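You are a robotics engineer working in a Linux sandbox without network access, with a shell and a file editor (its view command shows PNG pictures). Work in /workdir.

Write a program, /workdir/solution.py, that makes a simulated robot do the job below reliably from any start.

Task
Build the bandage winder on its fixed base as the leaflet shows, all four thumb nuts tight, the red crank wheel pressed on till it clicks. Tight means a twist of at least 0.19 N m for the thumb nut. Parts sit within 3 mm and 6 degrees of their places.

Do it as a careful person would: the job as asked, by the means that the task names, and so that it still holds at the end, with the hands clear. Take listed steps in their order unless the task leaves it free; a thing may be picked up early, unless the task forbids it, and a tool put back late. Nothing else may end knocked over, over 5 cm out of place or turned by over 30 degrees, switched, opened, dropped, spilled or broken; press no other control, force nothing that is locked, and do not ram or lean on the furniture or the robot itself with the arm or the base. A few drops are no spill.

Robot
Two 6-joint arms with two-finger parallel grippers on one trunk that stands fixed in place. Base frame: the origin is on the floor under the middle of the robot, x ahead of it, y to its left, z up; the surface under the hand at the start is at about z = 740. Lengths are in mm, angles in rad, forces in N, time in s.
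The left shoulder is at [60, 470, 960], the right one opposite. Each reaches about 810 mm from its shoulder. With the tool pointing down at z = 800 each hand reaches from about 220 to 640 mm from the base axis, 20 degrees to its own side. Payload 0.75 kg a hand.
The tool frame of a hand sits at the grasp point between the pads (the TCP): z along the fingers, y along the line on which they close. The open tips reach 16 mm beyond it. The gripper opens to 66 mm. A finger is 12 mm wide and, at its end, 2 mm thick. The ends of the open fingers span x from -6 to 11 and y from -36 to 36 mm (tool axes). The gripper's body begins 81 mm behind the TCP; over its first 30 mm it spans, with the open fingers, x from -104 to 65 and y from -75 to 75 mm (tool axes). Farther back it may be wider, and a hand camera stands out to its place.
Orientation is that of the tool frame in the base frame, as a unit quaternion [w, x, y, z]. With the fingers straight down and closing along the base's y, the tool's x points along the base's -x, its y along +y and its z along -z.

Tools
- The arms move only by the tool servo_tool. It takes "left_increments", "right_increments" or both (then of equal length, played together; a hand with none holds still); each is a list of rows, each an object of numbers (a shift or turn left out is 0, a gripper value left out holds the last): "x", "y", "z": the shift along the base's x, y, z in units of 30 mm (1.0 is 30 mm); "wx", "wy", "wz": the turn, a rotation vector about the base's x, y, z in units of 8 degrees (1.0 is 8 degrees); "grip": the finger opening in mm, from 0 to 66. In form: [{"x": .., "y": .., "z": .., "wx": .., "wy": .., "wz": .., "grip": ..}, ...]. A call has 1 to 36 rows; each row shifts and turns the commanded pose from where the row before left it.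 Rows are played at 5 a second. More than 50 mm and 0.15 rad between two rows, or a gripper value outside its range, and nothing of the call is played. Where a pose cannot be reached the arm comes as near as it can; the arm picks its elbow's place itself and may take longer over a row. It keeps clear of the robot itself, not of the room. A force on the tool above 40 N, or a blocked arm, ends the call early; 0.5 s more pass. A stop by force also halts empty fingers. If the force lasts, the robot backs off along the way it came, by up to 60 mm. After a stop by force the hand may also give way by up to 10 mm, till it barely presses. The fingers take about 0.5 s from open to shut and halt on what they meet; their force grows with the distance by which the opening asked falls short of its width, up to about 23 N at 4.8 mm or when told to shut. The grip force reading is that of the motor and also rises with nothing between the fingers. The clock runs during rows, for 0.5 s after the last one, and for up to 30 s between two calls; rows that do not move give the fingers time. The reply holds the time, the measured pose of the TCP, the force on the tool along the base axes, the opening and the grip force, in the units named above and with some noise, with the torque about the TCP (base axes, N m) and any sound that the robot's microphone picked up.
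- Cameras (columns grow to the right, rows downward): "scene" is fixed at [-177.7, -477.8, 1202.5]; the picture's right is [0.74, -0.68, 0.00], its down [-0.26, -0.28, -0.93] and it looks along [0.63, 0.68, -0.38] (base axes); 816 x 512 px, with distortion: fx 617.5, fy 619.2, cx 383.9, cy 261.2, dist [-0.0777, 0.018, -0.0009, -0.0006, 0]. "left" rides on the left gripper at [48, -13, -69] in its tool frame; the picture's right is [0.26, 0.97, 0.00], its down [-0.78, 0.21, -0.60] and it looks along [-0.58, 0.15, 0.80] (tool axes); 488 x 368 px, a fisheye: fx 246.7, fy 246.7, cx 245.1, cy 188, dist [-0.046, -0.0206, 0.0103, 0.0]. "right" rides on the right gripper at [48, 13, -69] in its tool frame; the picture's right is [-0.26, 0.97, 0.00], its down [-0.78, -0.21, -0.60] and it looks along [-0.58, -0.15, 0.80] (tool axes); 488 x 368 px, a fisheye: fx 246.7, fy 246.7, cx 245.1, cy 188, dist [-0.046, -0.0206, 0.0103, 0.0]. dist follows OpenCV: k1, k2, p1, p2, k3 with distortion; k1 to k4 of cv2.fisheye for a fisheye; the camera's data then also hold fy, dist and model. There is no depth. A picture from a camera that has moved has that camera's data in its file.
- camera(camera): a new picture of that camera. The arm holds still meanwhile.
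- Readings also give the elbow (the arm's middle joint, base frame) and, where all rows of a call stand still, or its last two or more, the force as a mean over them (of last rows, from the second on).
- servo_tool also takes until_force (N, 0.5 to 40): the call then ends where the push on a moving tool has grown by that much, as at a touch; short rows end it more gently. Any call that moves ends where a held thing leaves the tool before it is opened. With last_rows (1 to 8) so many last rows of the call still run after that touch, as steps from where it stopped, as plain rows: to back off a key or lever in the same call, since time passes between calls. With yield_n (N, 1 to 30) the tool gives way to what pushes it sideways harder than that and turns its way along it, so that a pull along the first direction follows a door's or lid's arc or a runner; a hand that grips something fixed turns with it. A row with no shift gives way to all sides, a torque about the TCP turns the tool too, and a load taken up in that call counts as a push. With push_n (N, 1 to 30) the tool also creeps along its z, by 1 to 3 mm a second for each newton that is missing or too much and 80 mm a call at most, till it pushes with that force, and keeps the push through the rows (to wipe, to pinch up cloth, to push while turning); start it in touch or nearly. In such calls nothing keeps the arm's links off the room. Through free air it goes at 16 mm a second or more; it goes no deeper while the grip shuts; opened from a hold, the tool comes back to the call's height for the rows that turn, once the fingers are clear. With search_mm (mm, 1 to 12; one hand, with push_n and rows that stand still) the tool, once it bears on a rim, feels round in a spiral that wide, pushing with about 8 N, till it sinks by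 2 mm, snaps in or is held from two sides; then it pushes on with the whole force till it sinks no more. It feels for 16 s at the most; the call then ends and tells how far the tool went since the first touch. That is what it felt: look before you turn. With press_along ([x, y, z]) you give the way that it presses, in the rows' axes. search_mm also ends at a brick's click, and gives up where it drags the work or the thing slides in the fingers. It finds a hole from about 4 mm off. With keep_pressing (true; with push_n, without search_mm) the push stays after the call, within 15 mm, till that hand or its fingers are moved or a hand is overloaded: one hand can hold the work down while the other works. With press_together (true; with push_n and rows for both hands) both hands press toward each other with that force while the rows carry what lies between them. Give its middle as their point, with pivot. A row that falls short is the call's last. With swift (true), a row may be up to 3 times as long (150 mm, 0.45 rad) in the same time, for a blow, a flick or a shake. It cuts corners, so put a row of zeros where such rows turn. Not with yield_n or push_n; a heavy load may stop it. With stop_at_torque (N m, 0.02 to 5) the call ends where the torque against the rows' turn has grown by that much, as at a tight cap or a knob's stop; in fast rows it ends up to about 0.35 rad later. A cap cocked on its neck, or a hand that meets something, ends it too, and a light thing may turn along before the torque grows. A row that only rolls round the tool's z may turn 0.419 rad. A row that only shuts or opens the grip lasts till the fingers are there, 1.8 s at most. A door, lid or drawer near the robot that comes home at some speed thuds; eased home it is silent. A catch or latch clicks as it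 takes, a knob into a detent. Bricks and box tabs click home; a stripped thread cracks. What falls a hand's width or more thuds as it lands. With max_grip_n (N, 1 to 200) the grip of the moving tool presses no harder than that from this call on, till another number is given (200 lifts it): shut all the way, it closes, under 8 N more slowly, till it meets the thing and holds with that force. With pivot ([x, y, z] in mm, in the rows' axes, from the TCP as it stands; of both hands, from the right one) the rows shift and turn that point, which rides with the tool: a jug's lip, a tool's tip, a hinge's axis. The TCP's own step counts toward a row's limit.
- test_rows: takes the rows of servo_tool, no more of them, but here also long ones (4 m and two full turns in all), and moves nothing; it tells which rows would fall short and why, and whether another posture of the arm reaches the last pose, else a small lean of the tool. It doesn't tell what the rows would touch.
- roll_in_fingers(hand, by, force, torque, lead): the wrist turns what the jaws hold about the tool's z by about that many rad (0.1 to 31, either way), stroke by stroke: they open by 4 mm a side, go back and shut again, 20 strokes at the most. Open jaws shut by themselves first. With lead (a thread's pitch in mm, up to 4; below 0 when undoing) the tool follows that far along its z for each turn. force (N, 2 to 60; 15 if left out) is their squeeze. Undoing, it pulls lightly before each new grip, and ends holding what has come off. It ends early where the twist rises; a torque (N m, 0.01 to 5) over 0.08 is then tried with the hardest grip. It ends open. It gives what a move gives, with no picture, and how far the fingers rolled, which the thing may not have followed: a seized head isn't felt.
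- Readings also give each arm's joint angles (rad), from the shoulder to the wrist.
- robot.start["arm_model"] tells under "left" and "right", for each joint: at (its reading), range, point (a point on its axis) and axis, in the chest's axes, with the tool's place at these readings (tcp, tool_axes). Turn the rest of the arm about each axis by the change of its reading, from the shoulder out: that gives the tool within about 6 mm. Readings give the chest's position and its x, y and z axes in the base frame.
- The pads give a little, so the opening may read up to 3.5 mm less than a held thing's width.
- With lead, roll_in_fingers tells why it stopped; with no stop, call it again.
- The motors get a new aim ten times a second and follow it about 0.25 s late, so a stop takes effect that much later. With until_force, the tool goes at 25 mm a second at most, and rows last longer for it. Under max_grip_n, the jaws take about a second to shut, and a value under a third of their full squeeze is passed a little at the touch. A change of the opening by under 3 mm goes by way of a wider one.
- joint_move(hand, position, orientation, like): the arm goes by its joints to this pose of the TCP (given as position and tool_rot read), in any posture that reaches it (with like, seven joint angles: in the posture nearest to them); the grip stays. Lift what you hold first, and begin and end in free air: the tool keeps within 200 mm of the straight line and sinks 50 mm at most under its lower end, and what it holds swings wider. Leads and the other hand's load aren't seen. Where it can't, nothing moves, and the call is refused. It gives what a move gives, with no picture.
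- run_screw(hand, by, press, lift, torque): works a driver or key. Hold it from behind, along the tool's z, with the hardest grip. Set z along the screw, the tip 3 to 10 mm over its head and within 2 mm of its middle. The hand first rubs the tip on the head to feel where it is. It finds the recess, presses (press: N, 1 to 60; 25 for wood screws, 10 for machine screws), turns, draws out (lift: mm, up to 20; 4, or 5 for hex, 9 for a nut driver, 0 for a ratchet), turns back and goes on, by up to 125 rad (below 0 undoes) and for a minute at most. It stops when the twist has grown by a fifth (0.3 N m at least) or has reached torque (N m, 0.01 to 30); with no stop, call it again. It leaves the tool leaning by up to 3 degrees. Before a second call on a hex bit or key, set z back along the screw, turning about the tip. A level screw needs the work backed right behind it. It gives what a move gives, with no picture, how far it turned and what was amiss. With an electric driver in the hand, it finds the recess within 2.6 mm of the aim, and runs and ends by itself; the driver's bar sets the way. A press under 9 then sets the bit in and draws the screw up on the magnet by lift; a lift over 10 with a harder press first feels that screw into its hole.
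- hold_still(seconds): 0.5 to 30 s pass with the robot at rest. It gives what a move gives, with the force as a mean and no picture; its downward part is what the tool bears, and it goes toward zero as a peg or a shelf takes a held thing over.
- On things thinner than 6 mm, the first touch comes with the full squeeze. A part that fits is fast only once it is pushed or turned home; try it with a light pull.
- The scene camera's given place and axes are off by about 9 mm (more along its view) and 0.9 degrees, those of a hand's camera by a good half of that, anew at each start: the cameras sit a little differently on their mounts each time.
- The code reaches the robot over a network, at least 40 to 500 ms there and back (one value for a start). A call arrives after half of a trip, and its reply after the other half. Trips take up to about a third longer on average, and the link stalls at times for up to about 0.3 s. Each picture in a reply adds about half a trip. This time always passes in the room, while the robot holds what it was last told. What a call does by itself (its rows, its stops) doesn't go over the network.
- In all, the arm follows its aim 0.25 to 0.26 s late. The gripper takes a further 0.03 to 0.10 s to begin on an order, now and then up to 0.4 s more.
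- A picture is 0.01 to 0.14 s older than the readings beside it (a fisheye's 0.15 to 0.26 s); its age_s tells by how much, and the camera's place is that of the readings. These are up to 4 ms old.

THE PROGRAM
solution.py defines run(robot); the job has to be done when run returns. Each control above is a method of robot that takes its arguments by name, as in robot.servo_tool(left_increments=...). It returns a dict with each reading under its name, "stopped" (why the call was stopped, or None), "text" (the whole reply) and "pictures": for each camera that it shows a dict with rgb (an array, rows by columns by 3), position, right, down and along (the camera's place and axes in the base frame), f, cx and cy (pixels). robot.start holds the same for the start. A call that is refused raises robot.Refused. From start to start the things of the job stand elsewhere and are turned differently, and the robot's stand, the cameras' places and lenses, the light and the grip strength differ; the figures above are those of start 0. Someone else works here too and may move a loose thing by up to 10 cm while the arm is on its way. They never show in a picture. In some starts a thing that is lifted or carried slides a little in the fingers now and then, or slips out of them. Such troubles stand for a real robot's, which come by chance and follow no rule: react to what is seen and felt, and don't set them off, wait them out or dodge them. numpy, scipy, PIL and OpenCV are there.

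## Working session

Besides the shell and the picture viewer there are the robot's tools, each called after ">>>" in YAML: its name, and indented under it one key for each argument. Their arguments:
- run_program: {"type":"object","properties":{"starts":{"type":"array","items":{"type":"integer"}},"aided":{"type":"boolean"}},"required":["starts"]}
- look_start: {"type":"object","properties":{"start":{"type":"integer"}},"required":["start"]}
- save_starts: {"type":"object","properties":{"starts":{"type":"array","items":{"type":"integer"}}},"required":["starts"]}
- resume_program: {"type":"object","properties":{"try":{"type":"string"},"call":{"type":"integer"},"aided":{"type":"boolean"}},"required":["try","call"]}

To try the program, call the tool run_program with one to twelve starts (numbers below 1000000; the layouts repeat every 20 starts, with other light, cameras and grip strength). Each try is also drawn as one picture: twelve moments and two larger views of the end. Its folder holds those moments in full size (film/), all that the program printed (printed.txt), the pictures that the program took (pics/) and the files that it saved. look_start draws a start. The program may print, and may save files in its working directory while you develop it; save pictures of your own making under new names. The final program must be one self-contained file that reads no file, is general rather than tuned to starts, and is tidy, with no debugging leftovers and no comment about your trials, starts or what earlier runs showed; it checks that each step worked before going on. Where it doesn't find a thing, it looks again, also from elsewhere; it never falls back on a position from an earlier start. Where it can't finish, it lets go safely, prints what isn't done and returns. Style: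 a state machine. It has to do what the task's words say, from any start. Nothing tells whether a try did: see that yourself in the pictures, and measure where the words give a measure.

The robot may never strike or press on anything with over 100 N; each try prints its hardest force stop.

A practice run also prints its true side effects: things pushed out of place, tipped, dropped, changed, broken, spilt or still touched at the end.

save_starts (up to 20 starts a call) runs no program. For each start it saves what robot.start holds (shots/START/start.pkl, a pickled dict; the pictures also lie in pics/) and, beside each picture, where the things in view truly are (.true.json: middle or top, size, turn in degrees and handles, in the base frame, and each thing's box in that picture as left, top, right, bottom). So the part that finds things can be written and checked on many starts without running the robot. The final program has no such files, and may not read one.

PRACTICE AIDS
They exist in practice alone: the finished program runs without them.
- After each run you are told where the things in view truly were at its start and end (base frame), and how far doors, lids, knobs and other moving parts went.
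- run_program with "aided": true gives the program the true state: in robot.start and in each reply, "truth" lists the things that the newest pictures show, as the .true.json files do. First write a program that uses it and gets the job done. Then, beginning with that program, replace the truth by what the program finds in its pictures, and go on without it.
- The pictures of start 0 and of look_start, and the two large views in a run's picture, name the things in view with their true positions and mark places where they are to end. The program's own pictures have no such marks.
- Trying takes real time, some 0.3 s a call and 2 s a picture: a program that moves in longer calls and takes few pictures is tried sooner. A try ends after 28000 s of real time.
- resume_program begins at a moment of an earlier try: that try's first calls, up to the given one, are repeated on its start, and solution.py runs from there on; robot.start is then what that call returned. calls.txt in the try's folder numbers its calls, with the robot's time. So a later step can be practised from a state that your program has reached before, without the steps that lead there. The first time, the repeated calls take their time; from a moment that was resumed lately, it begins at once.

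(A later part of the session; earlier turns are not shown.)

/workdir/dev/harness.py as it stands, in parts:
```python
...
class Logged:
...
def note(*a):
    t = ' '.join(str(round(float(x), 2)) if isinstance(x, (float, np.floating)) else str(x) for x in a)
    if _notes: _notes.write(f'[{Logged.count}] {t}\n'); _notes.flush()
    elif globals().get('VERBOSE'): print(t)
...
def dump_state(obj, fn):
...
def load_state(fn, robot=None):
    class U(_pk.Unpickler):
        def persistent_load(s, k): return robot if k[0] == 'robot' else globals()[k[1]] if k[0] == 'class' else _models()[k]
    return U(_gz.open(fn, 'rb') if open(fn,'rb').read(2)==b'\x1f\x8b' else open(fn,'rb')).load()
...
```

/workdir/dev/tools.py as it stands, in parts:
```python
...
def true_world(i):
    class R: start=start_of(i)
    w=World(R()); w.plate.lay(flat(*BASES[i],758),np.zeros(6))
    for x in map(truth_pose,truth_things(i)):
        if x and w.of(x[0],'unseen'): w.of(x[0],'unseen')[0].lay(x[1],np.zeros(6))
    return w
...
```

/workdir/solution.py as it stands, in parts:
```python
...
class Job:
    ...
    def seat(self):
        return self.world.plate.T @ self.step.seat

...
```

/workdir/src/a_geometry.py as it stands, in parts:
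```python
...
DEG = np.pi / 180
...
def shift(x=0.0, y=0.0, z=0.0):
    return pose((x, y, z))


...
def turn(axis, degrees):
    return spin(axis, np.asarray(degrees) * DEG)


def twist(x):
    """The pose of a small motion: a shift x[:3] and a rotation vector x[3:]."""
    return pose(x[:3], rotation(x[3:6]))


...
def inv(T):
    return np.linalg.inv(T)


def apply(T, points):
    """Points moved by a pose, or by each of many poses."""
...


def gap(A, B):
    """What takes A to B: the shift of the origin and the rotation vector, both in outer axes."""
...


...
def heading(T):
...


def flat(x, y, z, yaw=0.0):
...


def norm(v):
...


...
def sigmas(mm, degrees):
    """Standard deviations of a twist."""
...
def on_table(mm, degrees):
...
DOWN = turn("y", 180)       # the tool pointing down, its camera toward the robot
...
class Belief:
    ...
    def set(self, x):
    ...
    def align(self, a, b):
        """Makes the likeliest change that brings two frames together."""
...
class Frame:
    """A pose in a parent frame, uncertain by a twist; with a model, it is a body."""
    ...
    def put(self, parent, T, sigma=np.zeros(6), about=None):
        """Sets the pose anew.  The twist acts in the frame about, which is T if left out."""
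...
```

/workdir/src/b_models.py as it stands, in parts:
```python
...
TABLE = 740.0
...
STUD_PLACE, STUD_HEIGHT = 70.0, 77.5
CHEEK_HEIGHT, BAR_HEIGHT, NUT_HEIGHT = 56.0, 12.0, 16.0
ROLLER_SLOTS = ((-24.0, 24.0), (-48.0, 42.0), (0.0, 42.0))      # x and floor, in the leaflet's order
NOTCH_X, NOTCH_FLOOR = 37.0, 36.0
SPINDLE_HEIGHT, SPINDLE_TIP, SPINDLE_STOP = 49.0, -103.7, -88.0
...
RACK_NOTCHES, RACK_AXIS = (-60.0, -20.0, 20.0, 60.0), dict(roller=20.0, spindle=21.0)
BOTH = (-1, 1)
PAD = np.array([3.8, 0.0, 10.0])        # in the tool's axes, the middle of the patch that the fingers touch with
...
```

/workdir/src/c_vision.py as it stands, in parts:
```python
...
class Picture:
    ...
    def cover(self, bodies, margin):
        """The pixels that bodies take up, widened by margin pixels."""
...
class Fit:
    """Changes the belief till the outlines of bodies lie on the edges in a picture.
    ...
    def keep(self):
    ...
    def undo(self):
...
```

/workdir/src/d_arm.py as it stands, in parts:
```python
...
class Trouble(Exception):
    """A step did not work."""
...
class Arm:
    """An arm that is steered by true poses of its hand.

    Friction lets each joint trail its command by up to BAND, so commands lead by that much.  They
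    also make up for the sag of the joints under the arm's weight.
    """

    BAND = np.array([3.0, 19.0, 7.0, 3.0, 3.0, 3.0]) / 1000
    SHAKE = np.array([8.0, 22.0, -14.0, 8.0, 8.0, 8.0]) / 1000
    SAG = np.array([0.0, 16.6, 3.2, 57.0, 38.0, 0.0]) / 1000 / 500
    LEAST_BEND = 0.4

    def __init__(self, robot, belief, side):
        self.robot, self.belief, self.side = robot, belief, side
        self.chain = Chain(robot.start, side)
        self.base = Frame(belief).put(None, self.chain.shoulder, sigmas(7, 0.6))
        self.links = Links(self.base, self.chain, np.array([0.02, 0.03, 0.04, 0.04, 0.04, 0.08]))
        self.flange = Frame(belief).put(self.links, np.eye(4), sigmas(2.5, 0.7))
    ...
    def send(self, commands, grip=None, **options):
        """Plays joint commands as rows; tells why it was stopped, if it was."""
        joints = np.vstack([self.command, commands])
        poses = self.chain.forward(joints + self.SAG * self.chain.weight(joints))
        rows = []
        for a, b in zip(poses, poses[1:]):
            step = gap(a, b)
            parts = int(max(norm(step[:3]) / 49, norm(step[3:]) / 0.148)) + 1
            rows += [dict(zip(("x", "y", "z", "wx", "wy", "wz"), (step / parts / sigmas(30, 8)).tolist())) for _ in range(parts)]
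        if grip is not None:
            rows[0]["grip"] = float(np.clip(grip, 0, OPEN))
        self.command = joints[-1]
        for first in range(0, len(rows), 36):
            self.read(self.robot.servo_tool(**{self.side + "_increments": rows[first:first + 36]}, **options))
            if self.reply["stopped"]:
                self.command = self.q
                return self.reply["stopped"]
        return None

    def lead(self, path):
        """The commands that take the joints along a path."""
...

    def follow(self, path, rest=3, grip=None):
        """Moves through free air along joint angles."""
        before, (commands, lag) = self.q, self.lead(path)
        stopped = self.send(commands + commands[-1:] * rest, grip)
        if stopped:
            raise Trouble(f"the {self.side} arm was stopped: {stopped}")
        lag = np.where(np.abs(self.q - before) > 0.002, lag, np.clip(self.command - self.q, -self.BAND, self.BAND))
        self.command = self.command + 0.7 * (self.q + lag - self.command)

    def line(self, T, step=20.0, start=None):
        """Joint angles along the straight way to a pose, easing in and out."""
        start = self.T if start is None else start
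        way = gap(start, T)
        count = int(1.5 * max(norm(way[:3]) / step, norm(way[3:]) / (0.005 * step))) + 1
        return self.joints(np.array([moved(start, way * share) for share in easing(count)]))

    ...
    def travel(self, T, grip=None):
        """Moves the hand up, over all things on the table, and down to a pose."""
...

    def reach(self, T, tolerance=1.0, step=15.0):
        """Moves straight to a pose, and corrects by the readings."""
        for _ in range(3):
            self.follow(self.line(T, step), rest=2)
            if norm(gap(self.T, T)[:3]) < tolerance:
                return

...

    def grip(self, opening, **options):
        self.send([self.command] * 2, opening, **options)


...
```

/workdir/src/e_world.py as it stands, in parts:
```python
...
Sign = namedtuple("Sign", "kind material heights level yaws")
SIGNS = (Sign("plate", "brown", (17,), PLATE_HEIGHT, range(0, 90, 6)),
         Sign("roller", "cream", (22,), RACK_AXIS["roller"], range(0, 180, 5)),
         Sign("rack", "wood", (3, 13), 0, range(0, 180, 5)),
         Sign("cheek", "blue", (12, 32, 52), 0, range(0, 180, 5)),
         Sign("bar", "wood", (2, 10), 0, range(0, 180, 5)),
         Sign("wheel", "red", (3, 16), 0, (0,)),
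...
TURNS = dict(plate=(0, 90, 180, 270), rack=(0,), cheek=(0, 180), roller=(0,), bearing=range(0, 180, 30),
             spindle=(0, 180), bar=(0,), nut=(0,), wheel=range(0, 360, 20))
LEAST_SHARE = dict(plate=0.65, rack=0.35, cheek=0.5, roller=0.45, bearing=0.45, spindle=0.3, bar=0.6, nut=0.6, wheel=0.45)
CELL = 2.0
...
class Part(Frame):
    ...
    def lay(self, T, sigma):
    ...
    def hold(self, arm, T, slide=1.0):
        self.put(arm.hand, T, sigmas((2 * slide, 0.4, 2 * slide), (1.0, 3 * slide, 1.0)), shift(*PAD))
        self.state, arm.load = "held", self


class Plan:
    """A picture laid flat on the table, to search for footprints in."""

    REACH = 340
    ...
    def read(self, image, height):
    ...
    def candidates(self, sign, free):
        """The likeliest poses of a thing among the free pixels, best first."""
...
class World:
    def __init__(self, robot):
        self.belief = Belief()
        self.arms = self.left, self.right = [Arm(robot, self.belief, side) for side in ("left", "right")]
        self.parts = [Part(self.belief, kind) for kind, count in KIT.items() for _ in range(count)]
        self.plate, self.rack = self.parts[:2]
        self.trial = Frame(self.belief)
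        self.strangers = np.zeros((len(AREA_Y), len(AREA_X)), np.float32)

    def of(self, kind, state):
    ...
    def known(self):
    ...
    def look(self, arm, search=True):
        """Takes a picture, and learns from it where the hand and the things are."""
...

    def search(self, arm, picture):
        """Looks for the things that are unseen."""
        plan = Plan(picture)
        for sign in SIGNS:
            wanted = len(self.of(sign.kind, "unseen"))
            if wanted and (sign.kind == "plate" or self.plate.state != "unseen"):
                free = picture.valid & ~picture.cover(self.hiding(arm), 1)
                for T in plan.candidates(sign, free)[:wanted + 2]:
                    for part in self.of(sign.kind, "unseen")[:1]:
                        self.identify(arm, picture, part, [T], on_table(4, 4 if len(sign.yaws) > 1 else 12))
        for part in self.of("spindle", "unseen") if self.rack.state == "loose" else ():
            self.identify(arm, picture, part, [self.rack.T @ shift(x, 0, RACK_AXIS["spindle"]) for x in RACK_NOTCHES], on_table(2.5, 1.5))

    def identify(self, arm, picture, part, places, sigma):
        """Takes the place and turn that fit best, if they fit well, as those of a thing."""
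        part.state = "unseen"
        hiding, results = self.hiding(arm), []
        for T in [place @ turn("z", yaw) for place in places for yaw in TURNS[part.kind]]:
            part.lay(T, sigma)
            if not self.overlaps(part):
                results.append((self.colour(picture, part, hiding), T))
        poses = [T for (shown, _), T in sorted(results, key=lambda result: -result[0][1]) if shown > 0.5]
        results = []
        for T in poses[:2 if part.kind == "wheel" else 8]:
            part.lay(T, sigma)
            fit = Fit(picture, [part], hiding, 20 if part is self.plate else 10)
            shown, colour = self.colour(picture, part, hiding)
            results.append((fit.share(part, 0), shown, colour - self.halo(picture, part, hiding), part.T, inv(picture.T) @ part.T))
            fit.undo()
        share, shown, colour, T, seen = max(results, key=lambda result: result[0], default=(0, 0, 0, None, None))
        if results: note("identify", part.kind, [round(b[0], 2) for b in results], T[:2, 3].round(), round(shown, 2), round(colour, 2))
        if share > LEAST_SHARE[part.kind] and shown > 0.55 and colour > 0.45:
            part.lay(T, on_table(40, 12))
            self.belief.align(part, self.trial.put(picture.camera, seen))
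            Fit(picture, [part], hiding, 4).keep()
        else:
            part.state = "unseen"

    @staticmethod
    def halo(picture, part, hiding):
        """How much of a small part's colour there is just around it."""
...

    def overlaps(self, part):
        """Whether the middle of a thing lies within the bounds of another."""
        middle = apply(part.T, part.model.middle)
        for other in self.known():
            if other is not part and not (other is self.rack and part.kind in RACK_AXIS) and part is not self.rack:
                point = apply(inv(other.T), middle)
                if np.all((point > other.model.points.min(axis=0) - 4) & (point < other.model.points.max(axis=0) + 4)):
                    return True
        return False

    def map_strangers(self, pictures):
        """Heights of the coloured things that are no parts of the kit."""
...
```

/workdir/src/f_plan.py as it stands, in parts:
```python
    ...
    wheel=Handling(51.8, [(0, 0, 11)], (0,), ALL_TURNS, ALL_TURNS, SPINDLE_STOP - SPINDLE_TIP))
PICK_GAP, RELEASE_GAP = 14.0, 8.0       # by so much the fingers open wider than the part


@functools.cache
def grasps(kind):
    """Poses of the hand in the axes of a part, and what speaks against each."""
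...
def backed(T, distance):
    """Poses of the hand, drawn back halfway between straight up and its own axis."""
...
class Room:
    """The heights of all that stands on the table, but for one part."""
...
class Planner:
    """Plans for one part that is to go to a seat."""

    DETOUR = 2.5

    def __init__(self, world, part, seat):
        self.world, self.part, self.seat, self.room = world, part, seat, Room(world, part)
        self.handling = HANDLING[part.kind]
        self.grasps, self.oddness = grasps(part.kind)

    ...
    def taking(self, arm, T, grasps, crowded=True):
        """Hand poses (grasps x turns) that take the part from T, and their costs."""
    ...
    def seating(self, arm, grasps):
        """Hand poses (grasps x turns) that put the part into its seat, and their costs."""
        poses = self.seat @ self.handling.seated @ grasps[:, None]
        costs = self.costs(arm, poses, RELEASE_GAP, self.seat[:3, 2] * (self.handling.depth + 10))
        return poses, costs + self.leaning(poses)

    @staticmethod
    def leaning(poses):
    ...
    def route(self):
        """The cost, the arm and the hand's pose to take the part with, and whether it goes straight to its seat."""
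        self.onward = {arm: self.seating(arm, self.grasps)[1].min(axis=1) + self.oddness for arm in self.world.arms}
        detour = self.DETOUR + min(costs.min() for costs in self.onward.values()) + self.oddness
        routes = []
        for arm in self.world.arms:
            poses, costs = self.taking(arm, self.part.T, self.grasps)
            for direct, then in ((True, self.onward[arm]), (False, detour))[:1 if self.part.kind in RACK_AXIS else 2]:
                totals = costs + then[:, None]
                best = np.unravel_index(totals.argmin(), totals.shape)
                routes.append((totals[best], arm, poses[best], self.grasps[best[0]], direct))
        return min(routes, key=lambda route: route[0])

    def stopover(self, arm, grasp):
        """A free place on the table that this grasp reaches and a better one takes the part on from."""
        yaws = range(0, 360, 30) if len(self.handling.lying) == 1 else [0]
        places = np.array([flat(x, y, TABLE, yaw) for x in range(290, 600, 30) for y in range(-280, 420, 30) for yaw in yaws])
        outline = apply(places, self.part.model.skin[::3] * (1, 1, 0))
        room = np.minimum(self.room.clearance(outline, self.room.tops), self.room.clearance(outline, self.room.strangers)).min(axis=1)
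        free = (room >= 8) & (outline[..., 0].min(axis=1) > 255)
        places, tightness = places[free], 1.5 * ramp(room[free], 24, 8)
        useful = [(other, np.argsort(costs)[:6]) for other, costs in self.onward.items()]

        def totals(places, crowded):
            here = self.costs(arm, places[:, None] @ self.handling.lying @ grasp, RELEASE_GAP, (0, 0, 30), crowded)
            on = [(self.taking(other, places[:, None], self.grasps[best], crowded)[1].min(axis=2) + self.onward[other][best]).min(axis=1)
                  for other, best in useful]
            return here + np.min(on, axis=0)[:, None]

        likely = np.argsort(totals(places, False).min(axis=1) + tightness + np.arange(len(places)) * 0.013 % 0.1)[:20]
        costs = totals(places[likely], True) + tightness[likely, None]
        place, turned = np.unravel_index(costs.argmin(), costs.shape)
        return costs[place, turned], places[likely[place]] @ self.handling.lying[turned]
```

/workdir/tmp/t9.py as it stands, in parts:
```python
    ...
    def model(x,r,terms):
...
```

```bash
cd /workdir && python - <<'EOF'
import re
def sub(fn,a,b,n=1):
    s=open(fn).read(); assert a in s,(fn,a); open(fn,'w').write(s.replace(a,b,n))
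d='src/d_arm.py'
sub(d,'''    SHAKE = np.array([8.0, 22.0, -14.0, 8.0, 8.0, 8.0]) / 1000
''','')
s=open(d).read()
i=s.index('    def reach(self'); j=s.index('    def grip(self')
s=s[:i]+'''    def move(self, T, step=12.0):
        self.follow(self.line(T, step), rest=2)

'''+s[j:]
i=s.index('    def follow(self'); j=s.index('    def line(self')
s=s[:i]+'''    def push(self, path, rest=2, grip=None):
        """Moves along joint angles that may lie beyond what the hand touches."""
        commands, lag = self.lead(path)
        self.send(commands + commands[-1:] * rest, grip)
        return lag

    def follow(self, path, rest=3, grip=None):
        """Moves through free air, and learns from where the joints come to rest."""
        before, lag = self.q, self.push(path, rest, grip)
        lag = np.where(np.abs(self.q - before) > 0.002, lag, np.clip(self.command - self.q, -self.BAND, self.BAND))
        self.command = self.command + 0.7 * (self.q + lag - self.command)

'''+s[j:]
s=s.replace('''        """Plays joint commands as rows; tells why it was stopped, if it was."""''','''        """Plays joint commands as rows."""''')
s=s.replace('''                return self.reply["stopped"]
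        return None
''','''                raise Trouble(f"the {self.side} arm was stopped: {self.reply['stopped']}")
''')
open(d,'w').write(s)

e='src/e_world.py'
s=open(e).read()
s=s.replace('''         Sign("rack", "wood", (3, 13), 0, range(0, 180, 5)),
''','')
s=s.replace('''LEAST_SHARE = dict(plate=0.65, rack=0.35, cheek=0.5, roller=0.45, bearing=0.45, spindle=0.3, bar=0.6, nut=0.6, wheel=0.45)''',
'''LEAST_SHARE = dict(plate=0.65, rack=0.2, cheek=0.66, roller=0.45, bearing=0.35, spindle=0.3, bar=0.55, nut=0.55, wheel=0.42)''')
s=s.replace('''        self.state, arm.load = "held", self
''','''        self.state, arm.load = "held", self

    def mount(self, plate, T):
        self.put(plate, T, sigmas(1.5, 2))
        self.state = "mounted"
''')
s=s.replace('''        self.trial = Frame(self.belief)
''','''        self.trial, self.decoys = Frame(self.belief), []
''')
i=s.index('    def search(self, arm, picture):\n        """Looks for the things'); j=s.index('    def overlaps(')
s=s[:i]+'''    def search(self, arm, picture):
        """Looks for the things that are unseen."""
        plan = Plan(picture)
        for sign in SIGNS:
            wanted = len(self.of(sign.kind, "unseen"))
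            if wanted and (sign.kind == "plate" or self.plate.state != "unseen"):
                free = picture.valid & ~picture.cover(self.hiding(arm), 1)
                for T in plan.candidates(sign, free)[:wanted + 2]:
                    for part in self.of(sign.kind, "unseen")[:1]:
                        self.identify(arm, picture, part, [T], on_table(4, 4 if len(sign.yaws) > 1 else 12))
            if sign.kind == "roller":
                self.search_rack(arm, picture)

    def search_rack(self, arm, picture):
        """The rack shows little of itself and the spindle has no colour, so the rollers lead to both."""
        def in_notch(rack, part):
            x, y, _ = apply(inv(rack), part.T[:3, 3])
            return np.abs(x - np.array(RACK_NOTCHES)).min() < 8 and abs(y) < 15

        racked = [part for part in self.of("roller", "loose") if part.T[2, 3] > TABLE + 15]
        if racked and (self.rack.state == "unseen" or not all(in_notch(self.rack.T, part) for part in racked)):
            places = [racked[-1].T @ shift(-x, 0, -RACK_AXIS["roller"]) for x in RACK_NOTCHES]
            counts = [sum(in_notch(T, part) for part in racked) for T in places]
            self.identify(arm, picture, self.rack, [T for T, count in zip(places, counts) if count == max(counts)], on_table(2, 1))
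            for bar in self.of("bar", "loose"):
                bar.state = "unseen" if self.overlaps(bar) else "loose"
        for kind in RACK_AXIS if self.rack.state == "loose" else ():
            for part in self.of(kind, "unseen")[:1]:
                self.identify(arm, picture, part, [self.rack.T @ shift(x, 0, RACK_AXIS[kind]) for x in range(-100, 101, 40)], on_table(2.5, 1.5))

    def identify(self, arm, picture, part, places, sigma):
        """Takes the place and turn that fit best, if they fit well, as those of a thing."""
        part.state = "unseen"
        hiding, results = self.hiding(arm), []
        places = [T for T in places if not any(kind == part.kind and norm(T[:2, 3] - spot) < 15 for kind, spot in self.decoys)]
        for T in [place @ turn("z", yaw) for place in places for yaw in TURNS[part.kind]]:
            part.lay(T, sigma)
            if not self.overlaps(part):
                results.append((self.colour(picture, part, hiding), T))
        least_shown = 0.25 if part is self.rack else 0.55
        poses = [T for (shown, _), T in sorted(results, key=lambda result: -result[0][1]) if shown > least_shown]
        results = []
        for T in poses[:2 if part.kind == "wheel" else 8]:
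            part.lay(T, sigma)
            fit = Fit(picture, [part], hiding, 20 if part is self.plate else 10)
            shown, colour = self.colour(picture, part, hiding)
            results.append((fit.share(part, 0), shown, colour - self.halo(picture, part, hiding), part.T, inv(picture.T) @ part.T))
            fit.undo()
        share, shown, colour, T, seen = max(results, key=lambda result: result[0], default=(0, 0, 0, None, None))
        if results: note("identify", part.kind, [round(b[0], 2) for b in results], T[:2, 3].round(), round(shown, 2), round(colour, 2))
        if share > LEAST_SHARE[part.kind] and shown > least_shown and colour > (0.35 if part.kind in ("bearing", "rack") else 0.45):
            part.lay(T, on_table(40, 12))
            self.belief.align(part, self.trial.put(picture.camera, seen))
            Fit(picture, [part], hiding, 4).keep()
        else:
            part.state = "unseen"

    @staticmethod
    def halo(picture, part, hiding):
        """What it counts against a small part that its colour goes on around it."""
        if part.kind not in ("bearing", "nut"):
            return 0.0
        ring = picture.cover([part], 5) & ~picture.cover([part], 2) & ~picture.cover(hiding, 2) & picture.valid
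        spill = picture.likeness[part.model.solids[0].material][ring].sum() / (ring.sum() + 1)
        return float(spill) * (10 if part.kind == "bearing" else 2)

'''+s[j:]
open(e,'w').write(s)

f='src/f_plan.py'
s=open(f).read()
i=s.index('TILTS ='); j=s.index('PICK_GAP, RELEASE')
s=s[:i]+'''TILTS = (0, 10, 20, 27, 34, 41, 48, -10, -20, -30, -40)
HALF_TURNS = turn("z", [0, 180])
ALL_TURNS = turn("z", range(0, 360, 15))
ROLLS = turn("y", [0, -12, 12, -24, 24])
ONCE = turn("z", [0])
# How a part is handled: its width between the fingers, the spots and yaws at which it is gripped,
# the turns that leave it the same on the table and in its seat, and the points that go into the seat.
Handling = namedtuple("Handling", "width spots yaws lying seated feet")
HOLES, JOURNALS, MIDDLE = [(a * STUD_PLACE, 0, 0) for a in BOTH], [(0, a * STUD_PLACE, 0) for a in BOTH], [(0, 0, 0)]
HANDLING = dict(
    cheek=Handling(15.8, [(-12, 0, 44), (15, 0, 44)], (0, 180), ONCE, ONCE, HOLES),
    roller=Handling(13.8, [(0, 0, 1), (0, -20, 1), (0, 20, 1)], (90, 270), ROLLS,
                    np.vstack([half @ ROLLS for half in HALF_TURNS]), JOURNALS),
    bearing=Handling(22.8, [(0, 0, 9)], (0, 180), ONCE, HALF_TURNS, [(a * 11, 0, 0) for a in BOTH]),
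    spindle=Handling(14.6, [(0, -5, 1), (0, -25, 1), (0, 15, 1)], (90, 270), ROLLS, ROLLS, JOURNALS),
    bar=Handling(15.8, [(0, 0, 9.5), (-20, 0, 9.5), (20, 0, 9.5)], (0, 180), ONCE, HALF_TURNS, HOLES),
    nut=Handling(24.6, [(0, 0, 11)], (0,), ALL_TURNS, ALL_TURNS, MIDDLE),
    wheel=Handling(51.8, [(0, 0, 11)], (0,), ALL_TURNS, ALL_TURNS, MIDDLE))
'''+s[j:]
s=s.replace('''    """Plans for one part that is to go to a seat."""''','''    """Plans for one part that is to go to a seat, into which it sinks by depth."""''')
s=s.replace('''    def __init__(self, world, part, seat):
        self.world, self.part, self.seat, self.room = world, part, seat, Room(world, part)
''','''    def __init__(self, world, part, seat, depth):
        self.world, self.part, self.seat, self.depth, self.room = world, part, seat, depth, Room(world, part)
''')
s=s.replace('self.handling.depth + 10','self.depth + 10')
s=s.replace('''        return poses, costs + self.leaning(poses)

    @staticmethod''','''        if self.part.kind == "nut":
            costs = costs + 12 / np.maximum(np.sum(costs < 3, axis=1, keepdims=True), 0.5)
        return poses, costs + self.leaning(poses)

    @staticmethod''')
i=s.index('        routes = []'); j=s.index('    def stopover')
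s=s[:i]+'''        routes = []
        for arm in self.world.arms:
            poses, costs = self.taking(arm, self.part.T, self.grasps)
            for k, (turned, cost) in enumerate(zip(costs.argmin(axis=1), costs.min(axis=1))):
                routes.append(Route(cost + self.onward[arm][k], arm, poses[k, turned], self.grasps[k], True))
                if self.part.kind not in RACK_AXIS:
                    routes.append(Route(cost + detour[k], arm, poses[k, turned], self.grasps[k], False))
        for route in sorted(routes, key=lambda route: route.cost)[:8]:
            if np.isfinite(route.cost) and (route.direct or self.stopover(route.arm, route.grasp)[0] < route.cost + 2):
                return route
        return min((route for route in routes if route.direct), key=lambda route: route.cost)

'''+s[j:]
s=s.replace('''        """The cost, the arm and the hand's pose to take the part with, and whether it goes straight to its seat."""
''','')
s=s.replace('''PICK_GAP, RELEASE_GAP = 14.0, 8.0       # by so much the fingers open wider than the part
''','''PICK_GAP, RELEASE_GAP = 14.0, 8.0       # by so much the fingers open wider than the part
# The hand's pose to take a part with, on the table and in the part's axes, and whether it goes straight to its seat.
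Route = namedtuple("Route", "cost arm goal grasp direct")
''')
open(f,'w').write(s)
EOF
cat > src/g_job.py <<'EOF'


# ---------------------------------------------------------------------------------------------
# The job
# ---------------------------------------------------------------------------------------------
def view(x, y, z, yaw=0.0, tilt=0.0):
    return flat(x, y, z, yaw) @ turn("y", -tilt) @ DOWN


VIEWS = ([("left", view(*spec)) for spec in ((300, 90, 1010, -10), (410, 170, 1030, -15), (540, 340, 1000, 0),
                                             (420, 370, 1040, 0), (290, 380, 1050, 5))]
         + [("right", view(*spec)) for spec in ((300, -20, 1010, 20), (430, -110, 1020, 20), (530, -230, 1000, 10),
                                                (420, -280, 1040, 0), (290, -260, 1050, 0))])
PARKED = dict(left=view(250, 430, 1000), right=view(250, -430, 1000))

# seat is the part's pose on the plate, and depth is how far it sinks into it along the seat's z.
Step = namedtuple("Step", "name kind seat depth")
SIDES = (("left", STUD_PLACE), ("right", -STUD_PLACE))
NUT_LEVEL = CHEEK_HEIGHT + BAR_HEIGHT
STEPS = (
    [Step(f"{side} cheek", "cheek", shift(y=y), STUD_HEIGHT) for side, y in SIDES]
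    + [Step(f"roller {i + 1}", "roller", shift(x, 0, floor + 3.85), CHEEK_HEIGHT - floor) for i, (x, floor) in enumerate(ROLLER_SLOTS)]
    + [Step(f"{side} bearing", "bearing", shift(NOTCH_X, y, NOTCH_FLOOR), CHEEK_HEIGHT - NOTCH_FLOOR) for side, y in SIDES]
    + [Step("spindle", "spindle", shift(NOTCH_X, 0, SPINDLE_HEIGHT), 11.0)]
    + [Step(f"{side} clamp bar", "bar", shift(0, y, CHEEK_HEIGHT), STUD_HEIGHT - CHEEK_HEIGHT) for side, y in SIDES]
    + [Step(f"{end} {side} nut", "nut", shift(x, y, NUT_LEVEL), STUD_HEIGHT - NUT_LEVEL)
       for end, x in (("far", STUD_PLACE), ("near", -STUD_PLACE)) for side, y in SIDES[::-1]]
    + [Step("crank wheel", "wheel", shift(NOTCH_X, SPINDLE_STOP, SPINDLE_HEIGHT) @ turn("x", 90), SPINDLE_STOP - SPINDLE_TIP)])


class Job:
    """Each state is a method that returns the name of the next one."""

    def __init__(self, robot):
        self.world = World(robot)
        self.todo, self.failures = list(STEPS), 0
        self.arm = self.part = self.planner = self.route = self.place = None
        self.parked = set()

    # Helpers -----------------------------------------------------------------------------------
    @property
    def step(self):
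        return self.todo[0]

    @property
    def handling(self):
        return HANDLING[self.step.kind]

    def use(self, arm):
        """Takes the other arm out of the way."""
        for other in self.world.arms:
            if other is not arm and other not in self.parked:
                other.travel(PARKED[other.side])
                self.parked.add(other)
        self.parked.discard(arm)
        self.arm = arm

    def look_from(self, side, T):
        self.use(getattr(self.world, side))
        self.arm.travel(T)
        return self.world.look(self.arm).picture

    def holding(self, height, offset=np.eye(4)):
        """The hand's pose that has the held part at a height over its seat."""
        return self.world.plate.T @ self.place @ shift(z=height) @ offset @ inv(self.part.local)

    def feet(self):
        """How far the part's feet are from their places, in the seat's axes."""
        return apply(inv(self.world.plate.T @ self.place) @ self.part.T, self.handling.feet) - self.handling.feet

    def look_at_load(self):
        fit = self.world.look(self.arm, search=False)
        note("  look", fit.share(self.part), fit.share(self.world.plate), self.arm.width, self.feet().ravel() if self.place is not None else "")
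        if fit.share(self.part) < 0.2 or self.arm.width < self.handling.width - 5:
            raise Trouble(f"the {self.part.kind} is not in the fingers as it should be")

    def rub(self, height, radius, yaw):
        """Rubs the held part in widening circles, so that it finds its way in."""
        rows = np.arange(1, 33)
        sizes = np.minimum(rows / 26, (33 - rows) / 5)
        offsets = [flat(radius * size * np.cos(row * np.pi / 4), radius * size * np.sin(row * np.pi / 4), 0,
                        yaw * size * np.sin(row * 0.4 * np.pi)) for row, size in zip(rows, sizes)]
        joints = self.arm.joints(self.holding(height, np.array(offsets + offsets[-1:] * 2)))
        self.arm.send(joints + self.arm.BAND * (0, 1, 0, 0, 0, 0))
        note("  rubbed", self.feet().ravel())

    def let_go(self):
        self.arm.grip(self.handling.width + RELEASE_GAP)
        self.arm.load = None

    # States: finding things --------------------------------------------------------------------
    def survey(self):
        """Looks over the table.  The plate has to be found before other things can be placed."""
        world, views, pictures = self.world, list(VIEWS), []
        for count, (side, T) in enumerate(views):
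            picture = self.look_from(side, T)
            if world.plate.state != "unseen":
                picture.camera = SimpleNamespace(T=picture.T)
                pictures.append(picture)
            elif count < len(VIEWS):
                views.insert(max(len(views) - 5, count + 2), (side, shift(30, 0, 10) @ T))
        if world.plate.state == "unseen":
            raise Trouble("the base was not found")
        world.map_strangers(pictures)
        note("unseen", [p.kind for p in world.parts if p.state == "unseen"], world.plate.T[:2, 3])
        return "choose"

    def search(self):
        """Looks for a missing part from other places, first where such a part was last seen."""
        world, kind = self.world, self.step.kind
        last = min(world.of(kind, "unseen"), key=lambda part: norm(part.T[:2, 3] - self.arm.T[:2, 3])).T[:3, 3]
        views = [(side, shift(20, 25 - 50 * (self.failures % 2), -45) @ T) for side, T in VIEWS]
        for side, T in sorted(views, key=lambda view: norm(view[1][:2, 3] + (40, 0) - last[:2])):
            self.look_from(side, T)
            if world.of(kind, "loose"):
                return "choose"
        world.decoys.clear()
        raise Trouble(f"no {kind} was found")

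    # States: taking a part ---------------------------------------------------------------------
    def choose(self):
        if not self.todo:
            return "inspect"
        world, step = self.world, self.step
        planners = [Planner(world, part, world.plate.T @ step.seat, step.depth) for part in world.of(step.kind, "loose")]
        if not planners:
            return "search"
        self.route, self.planner = min(((planner.route(), planner) for planner in planners), key=lambda plan: plan[0].cost)
        note("route", step.name, self.route.cost, self.route.arm.side, self.route.direct, self.route.goal[:3, 3], self.route.goal[:3, 2])
        if not np.isfinite(self.route.cost):
            raise Trouble(f"no grasp reaches a {step.kind}")
        self.part, self.place = self.planner.part, None
        self.use(self.route.arm)
        return "pick"

    def pick(self):
        world, arm, part, goal = self.world, self.arm, self.part, self.route.goal
        width, planned = self.handling.width, part.T
        arm.travel(backed(goal, 70), grip=width + PICK_GAP)
        picture = world.look(arm, search=False).picture
        before = part.T
        world.identify(arm, picture, part, [before], on_table(3, 6))
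        if part.state != "loose":
            world.decoys.append((part.kind, before[:2, 3]))
        world.search(arm, picture)
        change = gap(planned, part.T)
        note("  seen", part.state, change / sigmas(1, 1))
        symmetric = len(self.handling.lying) == len(ALL_TURNS)
        if part.state != "loose" or norm(change[:3]) > 12 or (norm(change[3:]) > 15 * DEG and not symmetric):
            raise Trouble(f"the {part.kind} is not where it was")
        relative = inv(part.T) @ shift(*change[:3]) @ goal if symmetric else inv(planned) @ goal
        arm.move(backed(part.T @ relative, 24), 15)
        fit = world.look(arm, search=False)
        note("  near", fit.share(part), gap(arm.T, backed(part.T @ relative, 24)) / sigmas(1, 1))
        if part.state != "loose" or fit.share(part) < 0.3:
            raise Trouble(f"the {part.kind} is not where it was")
        arm.move(backed(part.T @ relative, 7), 8)
        arm.push(arm.line(part.T @ relative, 4))
        note("  at", gap(arm.T, part.T @ relative) / sigmas(1, 1))
        arm.grip(0)
        note("  width", arm.width, arm.reply[arm.side + "_grip_force"])
        if not width - 4.5 < arm.width < width + 1.5:
            raise Trouble(f"the fingers missed the {part.kind}")
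        slip = inv(shift(*PAD)) @ inv(arm.T) @ part.T @ relative @ shift(*PAD)
        slip = twist(gap(np.eye(4), slip) * (1, 0, 1, 0, 1, 0))
        part.hold(arm, shift(*PAD) @ slip @ inv(shift(*PAD)) @ inv(relative if part.kind == "wheel" else self.route.grasp))
        arm.move(shift(z=30) @ arm.T, 8)
        return "carry" if self.route.direct else "stop_over"

    def stop_over(self):
        """Puts the part down where a better grasp can take it."""
        arm, part = self.arm, self.part
        self.place = None
        cost, place = self.planner.stopover(arm, inv(part.local))
        note("stopover", cost, place[:3, 3], heading(place))
        arm.travel(shift(z=25) @ place @ inv(part.local))
        self.look_at_load()
        arm.move(shift(z=7) @ place @ inv(part.local), 8)
        arm.push(arm.line(shift(z=-3) @ place @ inv(part.local), 4))
        note("  down", gap(part.T, place) / sigmas(1, 1))
        self.let_go()
        part.lay(flat(*part.T[:2, 3], TABLE, heading(part.T)), on_table(2, 2))
        arm.move(backed(arm.T, 50))
        self.world.look(arm)
        return "choose"

    # States: putting a part in -----------------------------------------------------------------
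    def carry(self):
        arm, step = self.arm, self.step
        costs = self.planner.seating(arm, inv(self.part.local)[None])[1][0]
        note("  seating", costs.min())
        self.place = step.seat @ self.handling.seated[costs.argmin()]
        arm.travel(self.holding(max(step.depth + 24, STUD_HEIGHT + 20 - step.seat[2, 3])))
        self.look_at_load()
        return "start_nut" if step.kind == "nut" else "insert"

    def insert(self):
        """Lowers the part onto its seat and feels for the way in."""
        arm, depth = self.arm, self.step.depth

        def entered():
            return self.feet()[:, 2].max() < depth - 2.5

        for _ in range(4):
            arm.move(self.holding(depth + 10), 8)
            self.look_at_load()
            arm.push(arm.line(self.holding(depth - 6), 3))
            note("  down", self.feet().ravel())
            for _ in range(2):
                if not entered():
                    self.rub(depth - 6, 4, 2)
                self.look_at_load()
                if entered():
                    return "push_home"
            arm.push(arm.line(self.world.plate.T @ self.place @ shift(z=12) @ inv(self.world.plate.T @ self.place) @ arm.T, 5))
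        raise Trouble(f"the {self.step.name} does not go in")

    def push_home(self):
        arm = self.arm
        arm.push(arm.line(self.holding(-3), 7))
        note("  home", self.feet().ravel())
        for overshoot in (5, 8, 11):
            if self.feet()[:, 2].max() > 1.5:
                self.rub(-overshoot, 2, 1)
            self.look_at_load()
            if self.feet()[:, 2].max() < 2:
                return "release"
        raise Trouble(f"the {self.step.name} does not go home")

    def release(self):
        world, arm, part = self.world, self.arm, self.part
        self.let_go()
        part.mount(world.plate, self.place)
        arm.move(backed(arm.T, 50), 10)
        fit = world.look(arm)
        note("  mounted", fit.share(part), fit.share(world.plate), self.feet().ravel())
        if fit.share(part) < 0.3 or np.abs(self.feet()).max() > 2.8:
            part.state = "unseen"
            raise Trouble(f"the {self.step.name} is not in its place")
        self.todo.pop(0)
        self.failures = 0
        return "choose"

    # States: trouble and the end ---------------------------------------------------------------
    def recover(self):
        """Finds out whether the hand still holds its part, and gets clear."""
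        arm, part = self.arm, self.arm.load
        if part and arm.width > self.handling.width - 5:
            arm.move(shift(z=30) @ arm.T, 8)
            return "stop_over"
        if part:
            part.lay(flat(*part.T[:2, 3], TABLE, heading(part.T)), on_table(5, 5))
            part.state, arm.load = "unseen", None
        arm.grip(max(arm.width + 6, self.handling.width + RELEASE_GAP))
        arm.move(backed(arm.T, 40), 10)
        self.world.look(arm)
        return "choose"
EOF
cat > dev/base.py <<'EOF'
def drive(job,state,until,most=4):
    while state not in until:
        note('STATE',state,job.step.name if job.todo else '', round(job.arm.reply['time']) if job.arm else 0,round(_time.process_time()))
        job.next=state; dump_state(job,f'state_{Logged.count:04d}_{state}.pkl')
        try: state=getattr(job,state)()
        except Trouble as e:
            note('TROUBLE',e); job.failures+=1; state='recover'
            if job.failures>most: return None
    job.next=state; dump_state(job,f'state_{Logged.count:04d}_{state}.pkl')
    return state
def resume(robot,fn):
    import glob
    fn=glob.glob('/workdir/runs/'+fn)[0]; Logged.count=int(fn.split('state_')[1][:4]); r=Logged(robot); job=load_state(fn,r); return r,job
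def g6(a,b): return gap(a,b)/sigmas(1,1)
EOF
cat > dev/x6.py <<'EOF'
def run(robot):
    try: drive(Job(Logged(robot)),'survey',('start_nut',),3)
    except Exception: note(_tb.format_exc())
EOF
cat > tmp/w2.py <<'EOF'
exec(open('/workdir/dev/tools.py').read())
def tl(T): return int(round(np.arccos(-T[2,2])/DEG))
for i in map(int,sys.argv[1:]):
    w=true_world(i); out=[]; t0=time.time()
    for st in STEPS:
        kind=st.kind; seat=w.plate.T@st.seat
        if not w.of(kind,'loose'): out.append('no '+kind); continue
        txt=''
        for k in range(3):
            rs=[(pl.route(),pl) for pl in [Planner(w,p,seat,st.depth) for p in w.of(kind,'loose')]]
            (c,arm,T,g,direct),pl=min(rs,key=lambda r:r[0][0])
            txt+=f'{arm.side[0]}{tl(T)}:{c:.1f}'
            if direct or not np.isfinite(c): break
            c2,P=pl.stopover(arm,g); txt+=f'>({c2:.1f})>'
            pl.part.lay(P,np.zeros(6))
        pl.part.lay(seat,np.zeros(6)); pl.part.state='mounted'; out.append(kind[:2]+' '+txt)
    print(i,round(time.time()-t0),' | '.join(out),flush=True)
EOF
export OMP_NUM_THREADS=1; (python tmp/w2.py 0 2 4 6 8 10 12 14 16 18 > tmp/o1.txt 2>&1 &) ; timeout 560 python tmp/w2.py 1 3 5 7 9 11 13 15 17 19 > tmp/o2.txt 2>&1; cat tmp/o1.txt tmp/o2.txt
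```

```text
0 32 ch l30:1.4 | ch r0:2.8>(0.5)>l0:0.3 | ro l0:0.5 | ro l0:0.7 | ro l0:0.9 | be l0:0.5 | be l20:1.0 | sp l0:0.5 | ba l10:1.4 | ba r0:3.4>(1.1)>l0:0.9 | nu l34:3.3 | nu r0:3.5>(1.2)>l0:1.0 | nu r34:3.3 | nu r34:4.9>(1.2)>l0:1.1 | wh l10:4.1>(1.7)>r20:1.6
2 17 ch l0:0.3 | ch r10:3.3>(0.9)>l20:0.7 | ro l0:0.5 | ro l0:0.9 | ro l0:0.9 | be l10:0.6 | be l0:inf | sp l20:0.8 | ba r0:3.4>(1.1)>l0:0.9 | ba r30:4.4>(1.3)>l20:1.1 | nu l40:3.0 | nu l20:1.7 | nu r27:2.9 | nu l0:inf | wh l0:4.3>(1.9)>r20:1.8
4 29 ch r10:2.9>(2.4)>l20:0.7 | ch r30:2.1 | ro l10:0.6 | ro l0:0.9 | ro l10:1.1 | be l10:0.6 | be l34:3.8 | sp l16:1.1 | ba l10:1.0 | ba r30:1.8 | nu r48:4.2 | nu r0:4.5>(2.1)>l20:2.0 | nu r20:2.0 | nu r0:3.5>(1.2)>l0:1.0 | wh l0:3.8>(1.5)>r20:1.3
6 25 ch r0:2.8>(0.4)>l0:0.3 | ch r10:3.3>(0.9)>l20:0.7 | ro l0:0.5 | ro l0:0.9 | ro l0:0.9 | be l0:0.5 | be l27:1.4 | sp l0:0.7 | ba r10:3.5>(1.1)>l0:0.9 | ba l0:inf | nu l40:3.0 | nu l40:3.8 | nu r27:2.8 | nu r0:3.6>(1.2)>l0:1.1 | wh l0:4.3>(1.9)>r20:1.8
8 20 ch r10:3.0>(0.5)>l10:0.4 | ch r40:2.4 | ro l10:0.8 | ro l0:0.9 | ro l20:1.6 | be l20:0.8 | be l0:inf | sp l20:1.8 | ba r0:3.5>(1.1)>l10:1.0 | ba l0:inf | nu l48:6.2 | nu l27:2.8 | nu l34:2.6 | nu r0:3.6>(1.2)>l0:1.1 | wh l27:5.3>(2.3)>r30:2.1
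10 20 ch l0:0.3 | ch r30:1.6 | ro l0:0.5 | ro l0:0.9 | ro l0:0.9 | be l0:0.5 | be l27:1.5 | sp l10:0.6 | ba r0:3.4>(1.3)>l10:1.1 | ba r20:1.3 | nu r34:3.1 | nu l0:1.3 | nu r10:1.4 | nu r0:3.5>(1.2)>l0:1.0 | wh l10:3.3>(0.9)>r20:0.8
12 22 ch r30:4.2>(0.5)>l10:0.4 | ch r30:6.1>(2.6)>r40:2.4 | ro l10:0.8 | ro l0:0.9 | ro l20:1.6 | be l20:0.8 | be l0:inf | sp l20:1.8 | ba r10:3.5>(1.1)>l10:1.0 | ba r40:2.7 | nu r48:6.2 | nu l48:5.0 | nu r34:2.6 | nu r0:3.6>(1.2)>l0:1.1 | wh l0:4.6>(2.3)>r30:2.1
14 22 ch r0:2.8>(0.9)>l20:0.7 | ch r20:3.4>(0.9)>l20:0.7 | ro l0:0.5 | ro l0:0.9 | ro l0:0.9 | be l0:0.5 | be l27:1.4 | sp l0:0.7 | ba l0:inf | ba l0:inf | nu l40:3.0 | nu l10:1.5 | nu r27:2.8 | nu r0:3.6>(1.2)>l0:1.1 | wh l0:4.3>(1.9)>r20:1.8
16 13 ch l30:1.3 | ch r48:3.1 | ro l0:0.5 | ro l0:0.9 | ro l0:0.9 | be l0:0.5 | be l27:2.5 | sp l10:0.6 | ba r0:3.4>(2.3)>l20:1.3 | ba l0:inf | nu r34:3.1 | nu l0:1.3 | nu r10:1.4 | nu l0:1.0 | wh l10:3.3>(0.9)>r20:0.8
18 23 ch r0:2.8>(1.3)>l20:0.9 | ch r30:4.6>(0.9)>r20:0.8 | ro l0:0.5 | ro l0:0.9 | ro l0:0.9 | be l0:0.5 | be l0:4.0>(1.7)>l27:1.5 | sp l10:0.6 | ba l34:2.8 | ba r20:1.2 | nu r34:3.1 | nu r10:3.8>(1.4)>l0:1.3 | nu r34:2.6 | nu l0:inf | wh l10:3.3>(0.9)>r20:0.8
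1 27 ch r0:2.8>(0.4)>l0:0.3 | ch l41:4.9>(0.9)>l20:0.7 | ro l0:0.5 | ro l0:0.9 | ro l0:0.9 | be l0:0.5 | be l41:5.8>(1.3)>l27:1.2 | sp l10:0.7 | ba r0:3.4>(1.1)>l0:0.9 | ba r10:3.8>(1.3)>l20:1.1 | nu l40:3.0 | nu l34:3.3 | nu r27:2.8 | nu r0:3.6>(1.2)>l0:1.1 | wh l10:4.3>(1.9)>r20:1.8
3 27 ch l34:1.6 | ch r20:0.8 | ro l0:0.5 | ro l0:0.9 | ro l0:0.9 | be l10:0.7 | be r27:1.6 | sp l10:0.6 | ba r0:3.4>(1.4)>l0:1.1 | ba r20:1.2 | nu r34:3.1 | nu r0:3.8>(1.4)>l0:1.3 | nu r10:1.4 | nu r0:3.6>(1.2)>l0:1.0 | wh l10:3.3>(0.9)>r20:0.8
5 22 ch r30:4.1>(0.5)>l10:0.4 | ch l34:4.8>(0.9)>l20:0.7 | ro l0:0.5 | ro l0:0.9 | ro l0:0.9 | be l0:0.6 | be l27:2.4 | sp l0:0.7 | ba r0:3.4>(1.1)>l10:1.0 | ba r0:3.7>(1.3)>l20:1.1 | nu l40:3.0 | nu l40:3.9 | nu r27:2.8 | nu r20:3.8>(1.2)>l0:1.1 | wh r30:1.8
7 19 ch r0:2.8>(0.4)>l0:0.3 | ch r27:3.7>(0.9)>l20:0.7 | ro l0:0.5 | ro l0:0.9 | ro l0:0.9 | be l0:0.5 | be l0:inf | sp l0:0.8 | ba r0:3.4>(1.1)>l10:1.0 | ba l0:inf | nu l40:3.0 | nu l20:1.7 | nu r27:2.8 | nu l27:3.4 | wh l0:4.3>(1.9)>r20:1.8
9 22 ch r10:2.9>(2.9)>l0:0.3 | ch r30:1.3 | ro l10:0.6 | ro l0:0.9 | ro l10:1.1 | be l10:0.8 | be r20:6.7>(3.1)>r41:3.0 | sp l10:0.9 | ba l30:2.1 | ba r30:1.8 | nu l48:4.2 | nu l20:2.1 | nu r20:2.0 | nu r0:3.5>(1.2)>l0:1.0 | wh l0:3.8>(1.5)>r20:1.3
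11 26 ch r0:2.8>(0.5)>l10:0.4 | ch l0:inf | ro l0:0.5 | ro l0:0.9 | ro l0:0.9 | be l0:0.5 | be l30:1.4 | sp l0:0.7 | ba r0:3.4>(1.3)>l20:1.1 | ba r10:3.7>(1.3)>l20:1.1 | nu l40:3.0 | nu l27:2.1 | nu r27:2.8 | nu r0:3.6>(1.2)>l0:1.1 | wh l0:4.3>(1.9)>r20:1.8
13 20 ch r0:2.8>(2.0)>l0:0.3 | ch r20:3.5>(1.1)>l27:0.9 | ro l0:0.5 | ro l0:0.9 | ro l0:1.0 | be l0:0.5 | be l27:1.2 | sp l16:1.0 | ba r0:3.4>(1.1)>l10:1.0 | ba r20:3.9>(1.3)>l20:1.2 | nu l40:3.0 | nu l20:1.7 | nu r27:2.8 | nu l0:inf | wh l0:4.3>(1.9)>r20:1.8
15 25 ch l20:1.5 | ch r30:4.1>(0.9)>l20:0.7 | ro l0:0.5 | ro l0:0.9 | ro l0:0.9 | be l0:inf | be l0:inf | sp l0:0.7 | ba r0:3.5>(1.1)>l0:0.9 | ba r20:4.1>(1.3)>l20:1.1 | nu l40:3.1 | nu l34:3.5 | nu r27:2.8 | nu r0:3.6>(1.2)>l0:1.1 | wh l10:4.3>(1.9)>r20:1.8
17 17 ch r10:2.9>(2.0)>l20:0.7 | ch r20:3.4>(1.0)>l20:0.8 | ro l0:0.5 | ro l0:0.9 | ro l0:0.9 | be l0:0.5 | be l27:1.1 | sp l0:0.7 | ba r0:3.4>(3.3)>l20:1.3 | ba r10:3.7>(1.9)>l27:1.7 | nu l40:3.0 | nu l10:1.7 | nu l10:1.5 | nu l0:inf | wh l0:4.3>(1.9)>r20:1.8
19 20 ch r10:2.9>(1.3)>l20:0.9 | ch r27:0.9 | ro l0:0.5 | ro l0:0.9 | ro l0:0.9 | be l0:0.5 | be l0:inf | sp l10:0.6 | ba r0:3.4>(3.2)>l27:1.9 | ba r20:1.2 | nu r34:3.1 | nu l0:1.3 | nu l10:1.4 | nu l30:2.2 | wh l10:3.3>(0.9)>r20:0.8
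```

```bash
cd /workdir && cat > tmp/w7.py <<'EOF'
exec(open('/workdir/dev/tools.py').read())
def tl(T): return int(round(np.arccos(-T[2,2])/DEG))
for arg in sys.argv[1:]:
  i,idx=map(int,arg.split(':'))
  w=true_world(i)
  for n,st in enumerate(STEPS):
    kind=st.kind; seat=w.plate.T@st.seat
    if not w.of(kind,'loose'): continue
    rs=[(pl.route(),pl) for pl in [Planner(w,p,seat,st.depth) for p in w.of(kind,'loose')]]
    r,pl=min(rs,key=lambda r:r[0][0])
    if n==idx:
      for r,pl in rs:
        print(i,st.name,pl.part.T[:2,3],round(heading(pl.part.T)),r.cost)
        for arm in w.arms:
            for crowded in (False,True):
                po,c=pl.taking(arm,pl.part.T,pl.grasps,crowded); k=np.unravel_index(c.argmin(),c.shape)
                print('   ',arm.side,crowded,round(c.min(),2),tl(po[k]),np.isfinite(c).sum(),'onward',pl.onward[arm].min().round(2), pl.stopover(arm,pl.grasps[k[0]])[0] if np.isfinite(c.min()) else '')
        print('    near',[(p.kind,(p.T[:2,3]-pl.part.T[:2,3]).round().tolist(),round(heading(p.T))) for p in w.known() if p is not pl.part and norm(p.T[:2,3]-pl.part.T[:2,3])<120])
      break
    pl.part.lay(seat,np.zeros(6)); pl.part.state='mounted'
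EOF
export OMP_NUM_THREADS=1; (python tmp/w7.py 2:6 2:13 6:9 8:6 14:8 > tmp/o1.txt 2>&1 &) ; timeout 560 python tmp/w7.py 11:1 15:5 19:6 13:13 7:9 16:9 > tmp/o2.txt 2>&1; sleep 10; cat tmp/o1.txt tmp/o2.txt
```

```text
2 right bearing [667. 287.] -85 inf
    left False inf 0 0 onward 1.0 
    left True inf 0 0 onward 1.0 
    right False inf 0 0 onward inf 
    right True inf 0 0 onward inf 
    near [('spindle', [-61.0, 61.0], 4)]
2 near left nut [631. -32.] -146 inf
    left False inf 0 0 onward 0.92 
    left True inf 0 0 onward 0.92 
    right False inf 0 0 onward inf 
    right True inf 0 0 onward inf 
    near [('nut', [-71.0, 82.0], 0)]
6 right clamp bar [646. -51.] -113 inf
    left False inf 0 0 onward 1.0 
    left True inf 0 0 onward 1.0 
    right False inf 0 0 onward 3.82 
    right True inf 0 0 onward 3.82 
    near []
8 right bearing [464. 459.] -179 inf
    left False 0.0 0 6 onward inf inf
    left True 0.44 20 5 onward inf inf
    right False inf 0 0 onward inf 
    right True inf 0 0 onward inf 
    near []
14 left clamp bar [659. -92.] 134 inf
    left False inf 0 0 onward 0.75 
    left True inf 0 0 onward 0.75 
    right False inf 0 0 onward inf 
    right True inf 0 0 onward inf 
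    near []
14 left clamp bar [ 644. -262.] 104 inf
    left False inf 0 0 onward 0.75 
    left True inf 0 0 onward 0.75 
    right False inf 0 0 onward inf 
    right True inf 0 0 onward inf 
    near []
11 right cheek [570. -16.] 173 inf
    left False inf 0 0 onward 0.55 
    left True inf 0 0 onward 0.55 
    right False inf 0 0 onward inf 
    right True inf 0 0 onward inf 
    near []
15 left bearing [689. 289.] -74 inf
    left False inf 0 0 onward 0.38 
    left True inf 0 0 onward 0.38 
    right False inf 0 0 onward inf 
    right True inf 0 0 onward inf 
    near []
15 left bearing [645. 120.] 32 inf
    left False inf 0 0 onward 0.38 
    left True inf 0 0 onward 0.38 
    right False inf 0 0 onward inf 
    right True inf 0 0 onward inf 
    near []
19 right bearing [611. 192.] -140 inf
    left False inf 0 0 onward 1.39 
    left True inf 0 0 onward 1.39 
    right False inf 0 0 onward 1.39 
    right True inf 0 0 onward 1.39 
    near []
13 near left nut [628.  80.] 144 inf
    left False 0.93 40 9 onward 0.92 1.2204545454545452
    left True inf 0 0 onward 0.92 
    right False inf 0 0 onward inf 
    right True inf 0 0 onward inf 
    near [('bearing', [-101.0, -30.0], 0), ('spindle', [-101.0, 40.0], 0), ('nut', [-68.0, -30.0], 0)]
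7 right clamp bar [589.  -2.] -175 inf
    left False inf 0 0 onward 1.0 
    left True inf 0 0 onward 1.0 
    right False inf 0 0 onward 3.83 
    right True inf 0 0 onward 3.83 
    near [('cheek', [-99.0, 52.0], 0), ('bearing', [-62.0, 52.0], 0)]
16 right clamp bar [577.  36.] -108 inf
    left False inf 0 0 onward 1.09 
    left True inf 0 0 onward 1.09 
    right False inf 0 0 onward 1.09 
    right True inf 0 0 onward 1.09 
    near [('bearing', [-100.0, -36.0], 0), ('spindle', [-100.0, 34.0], 0)]
```

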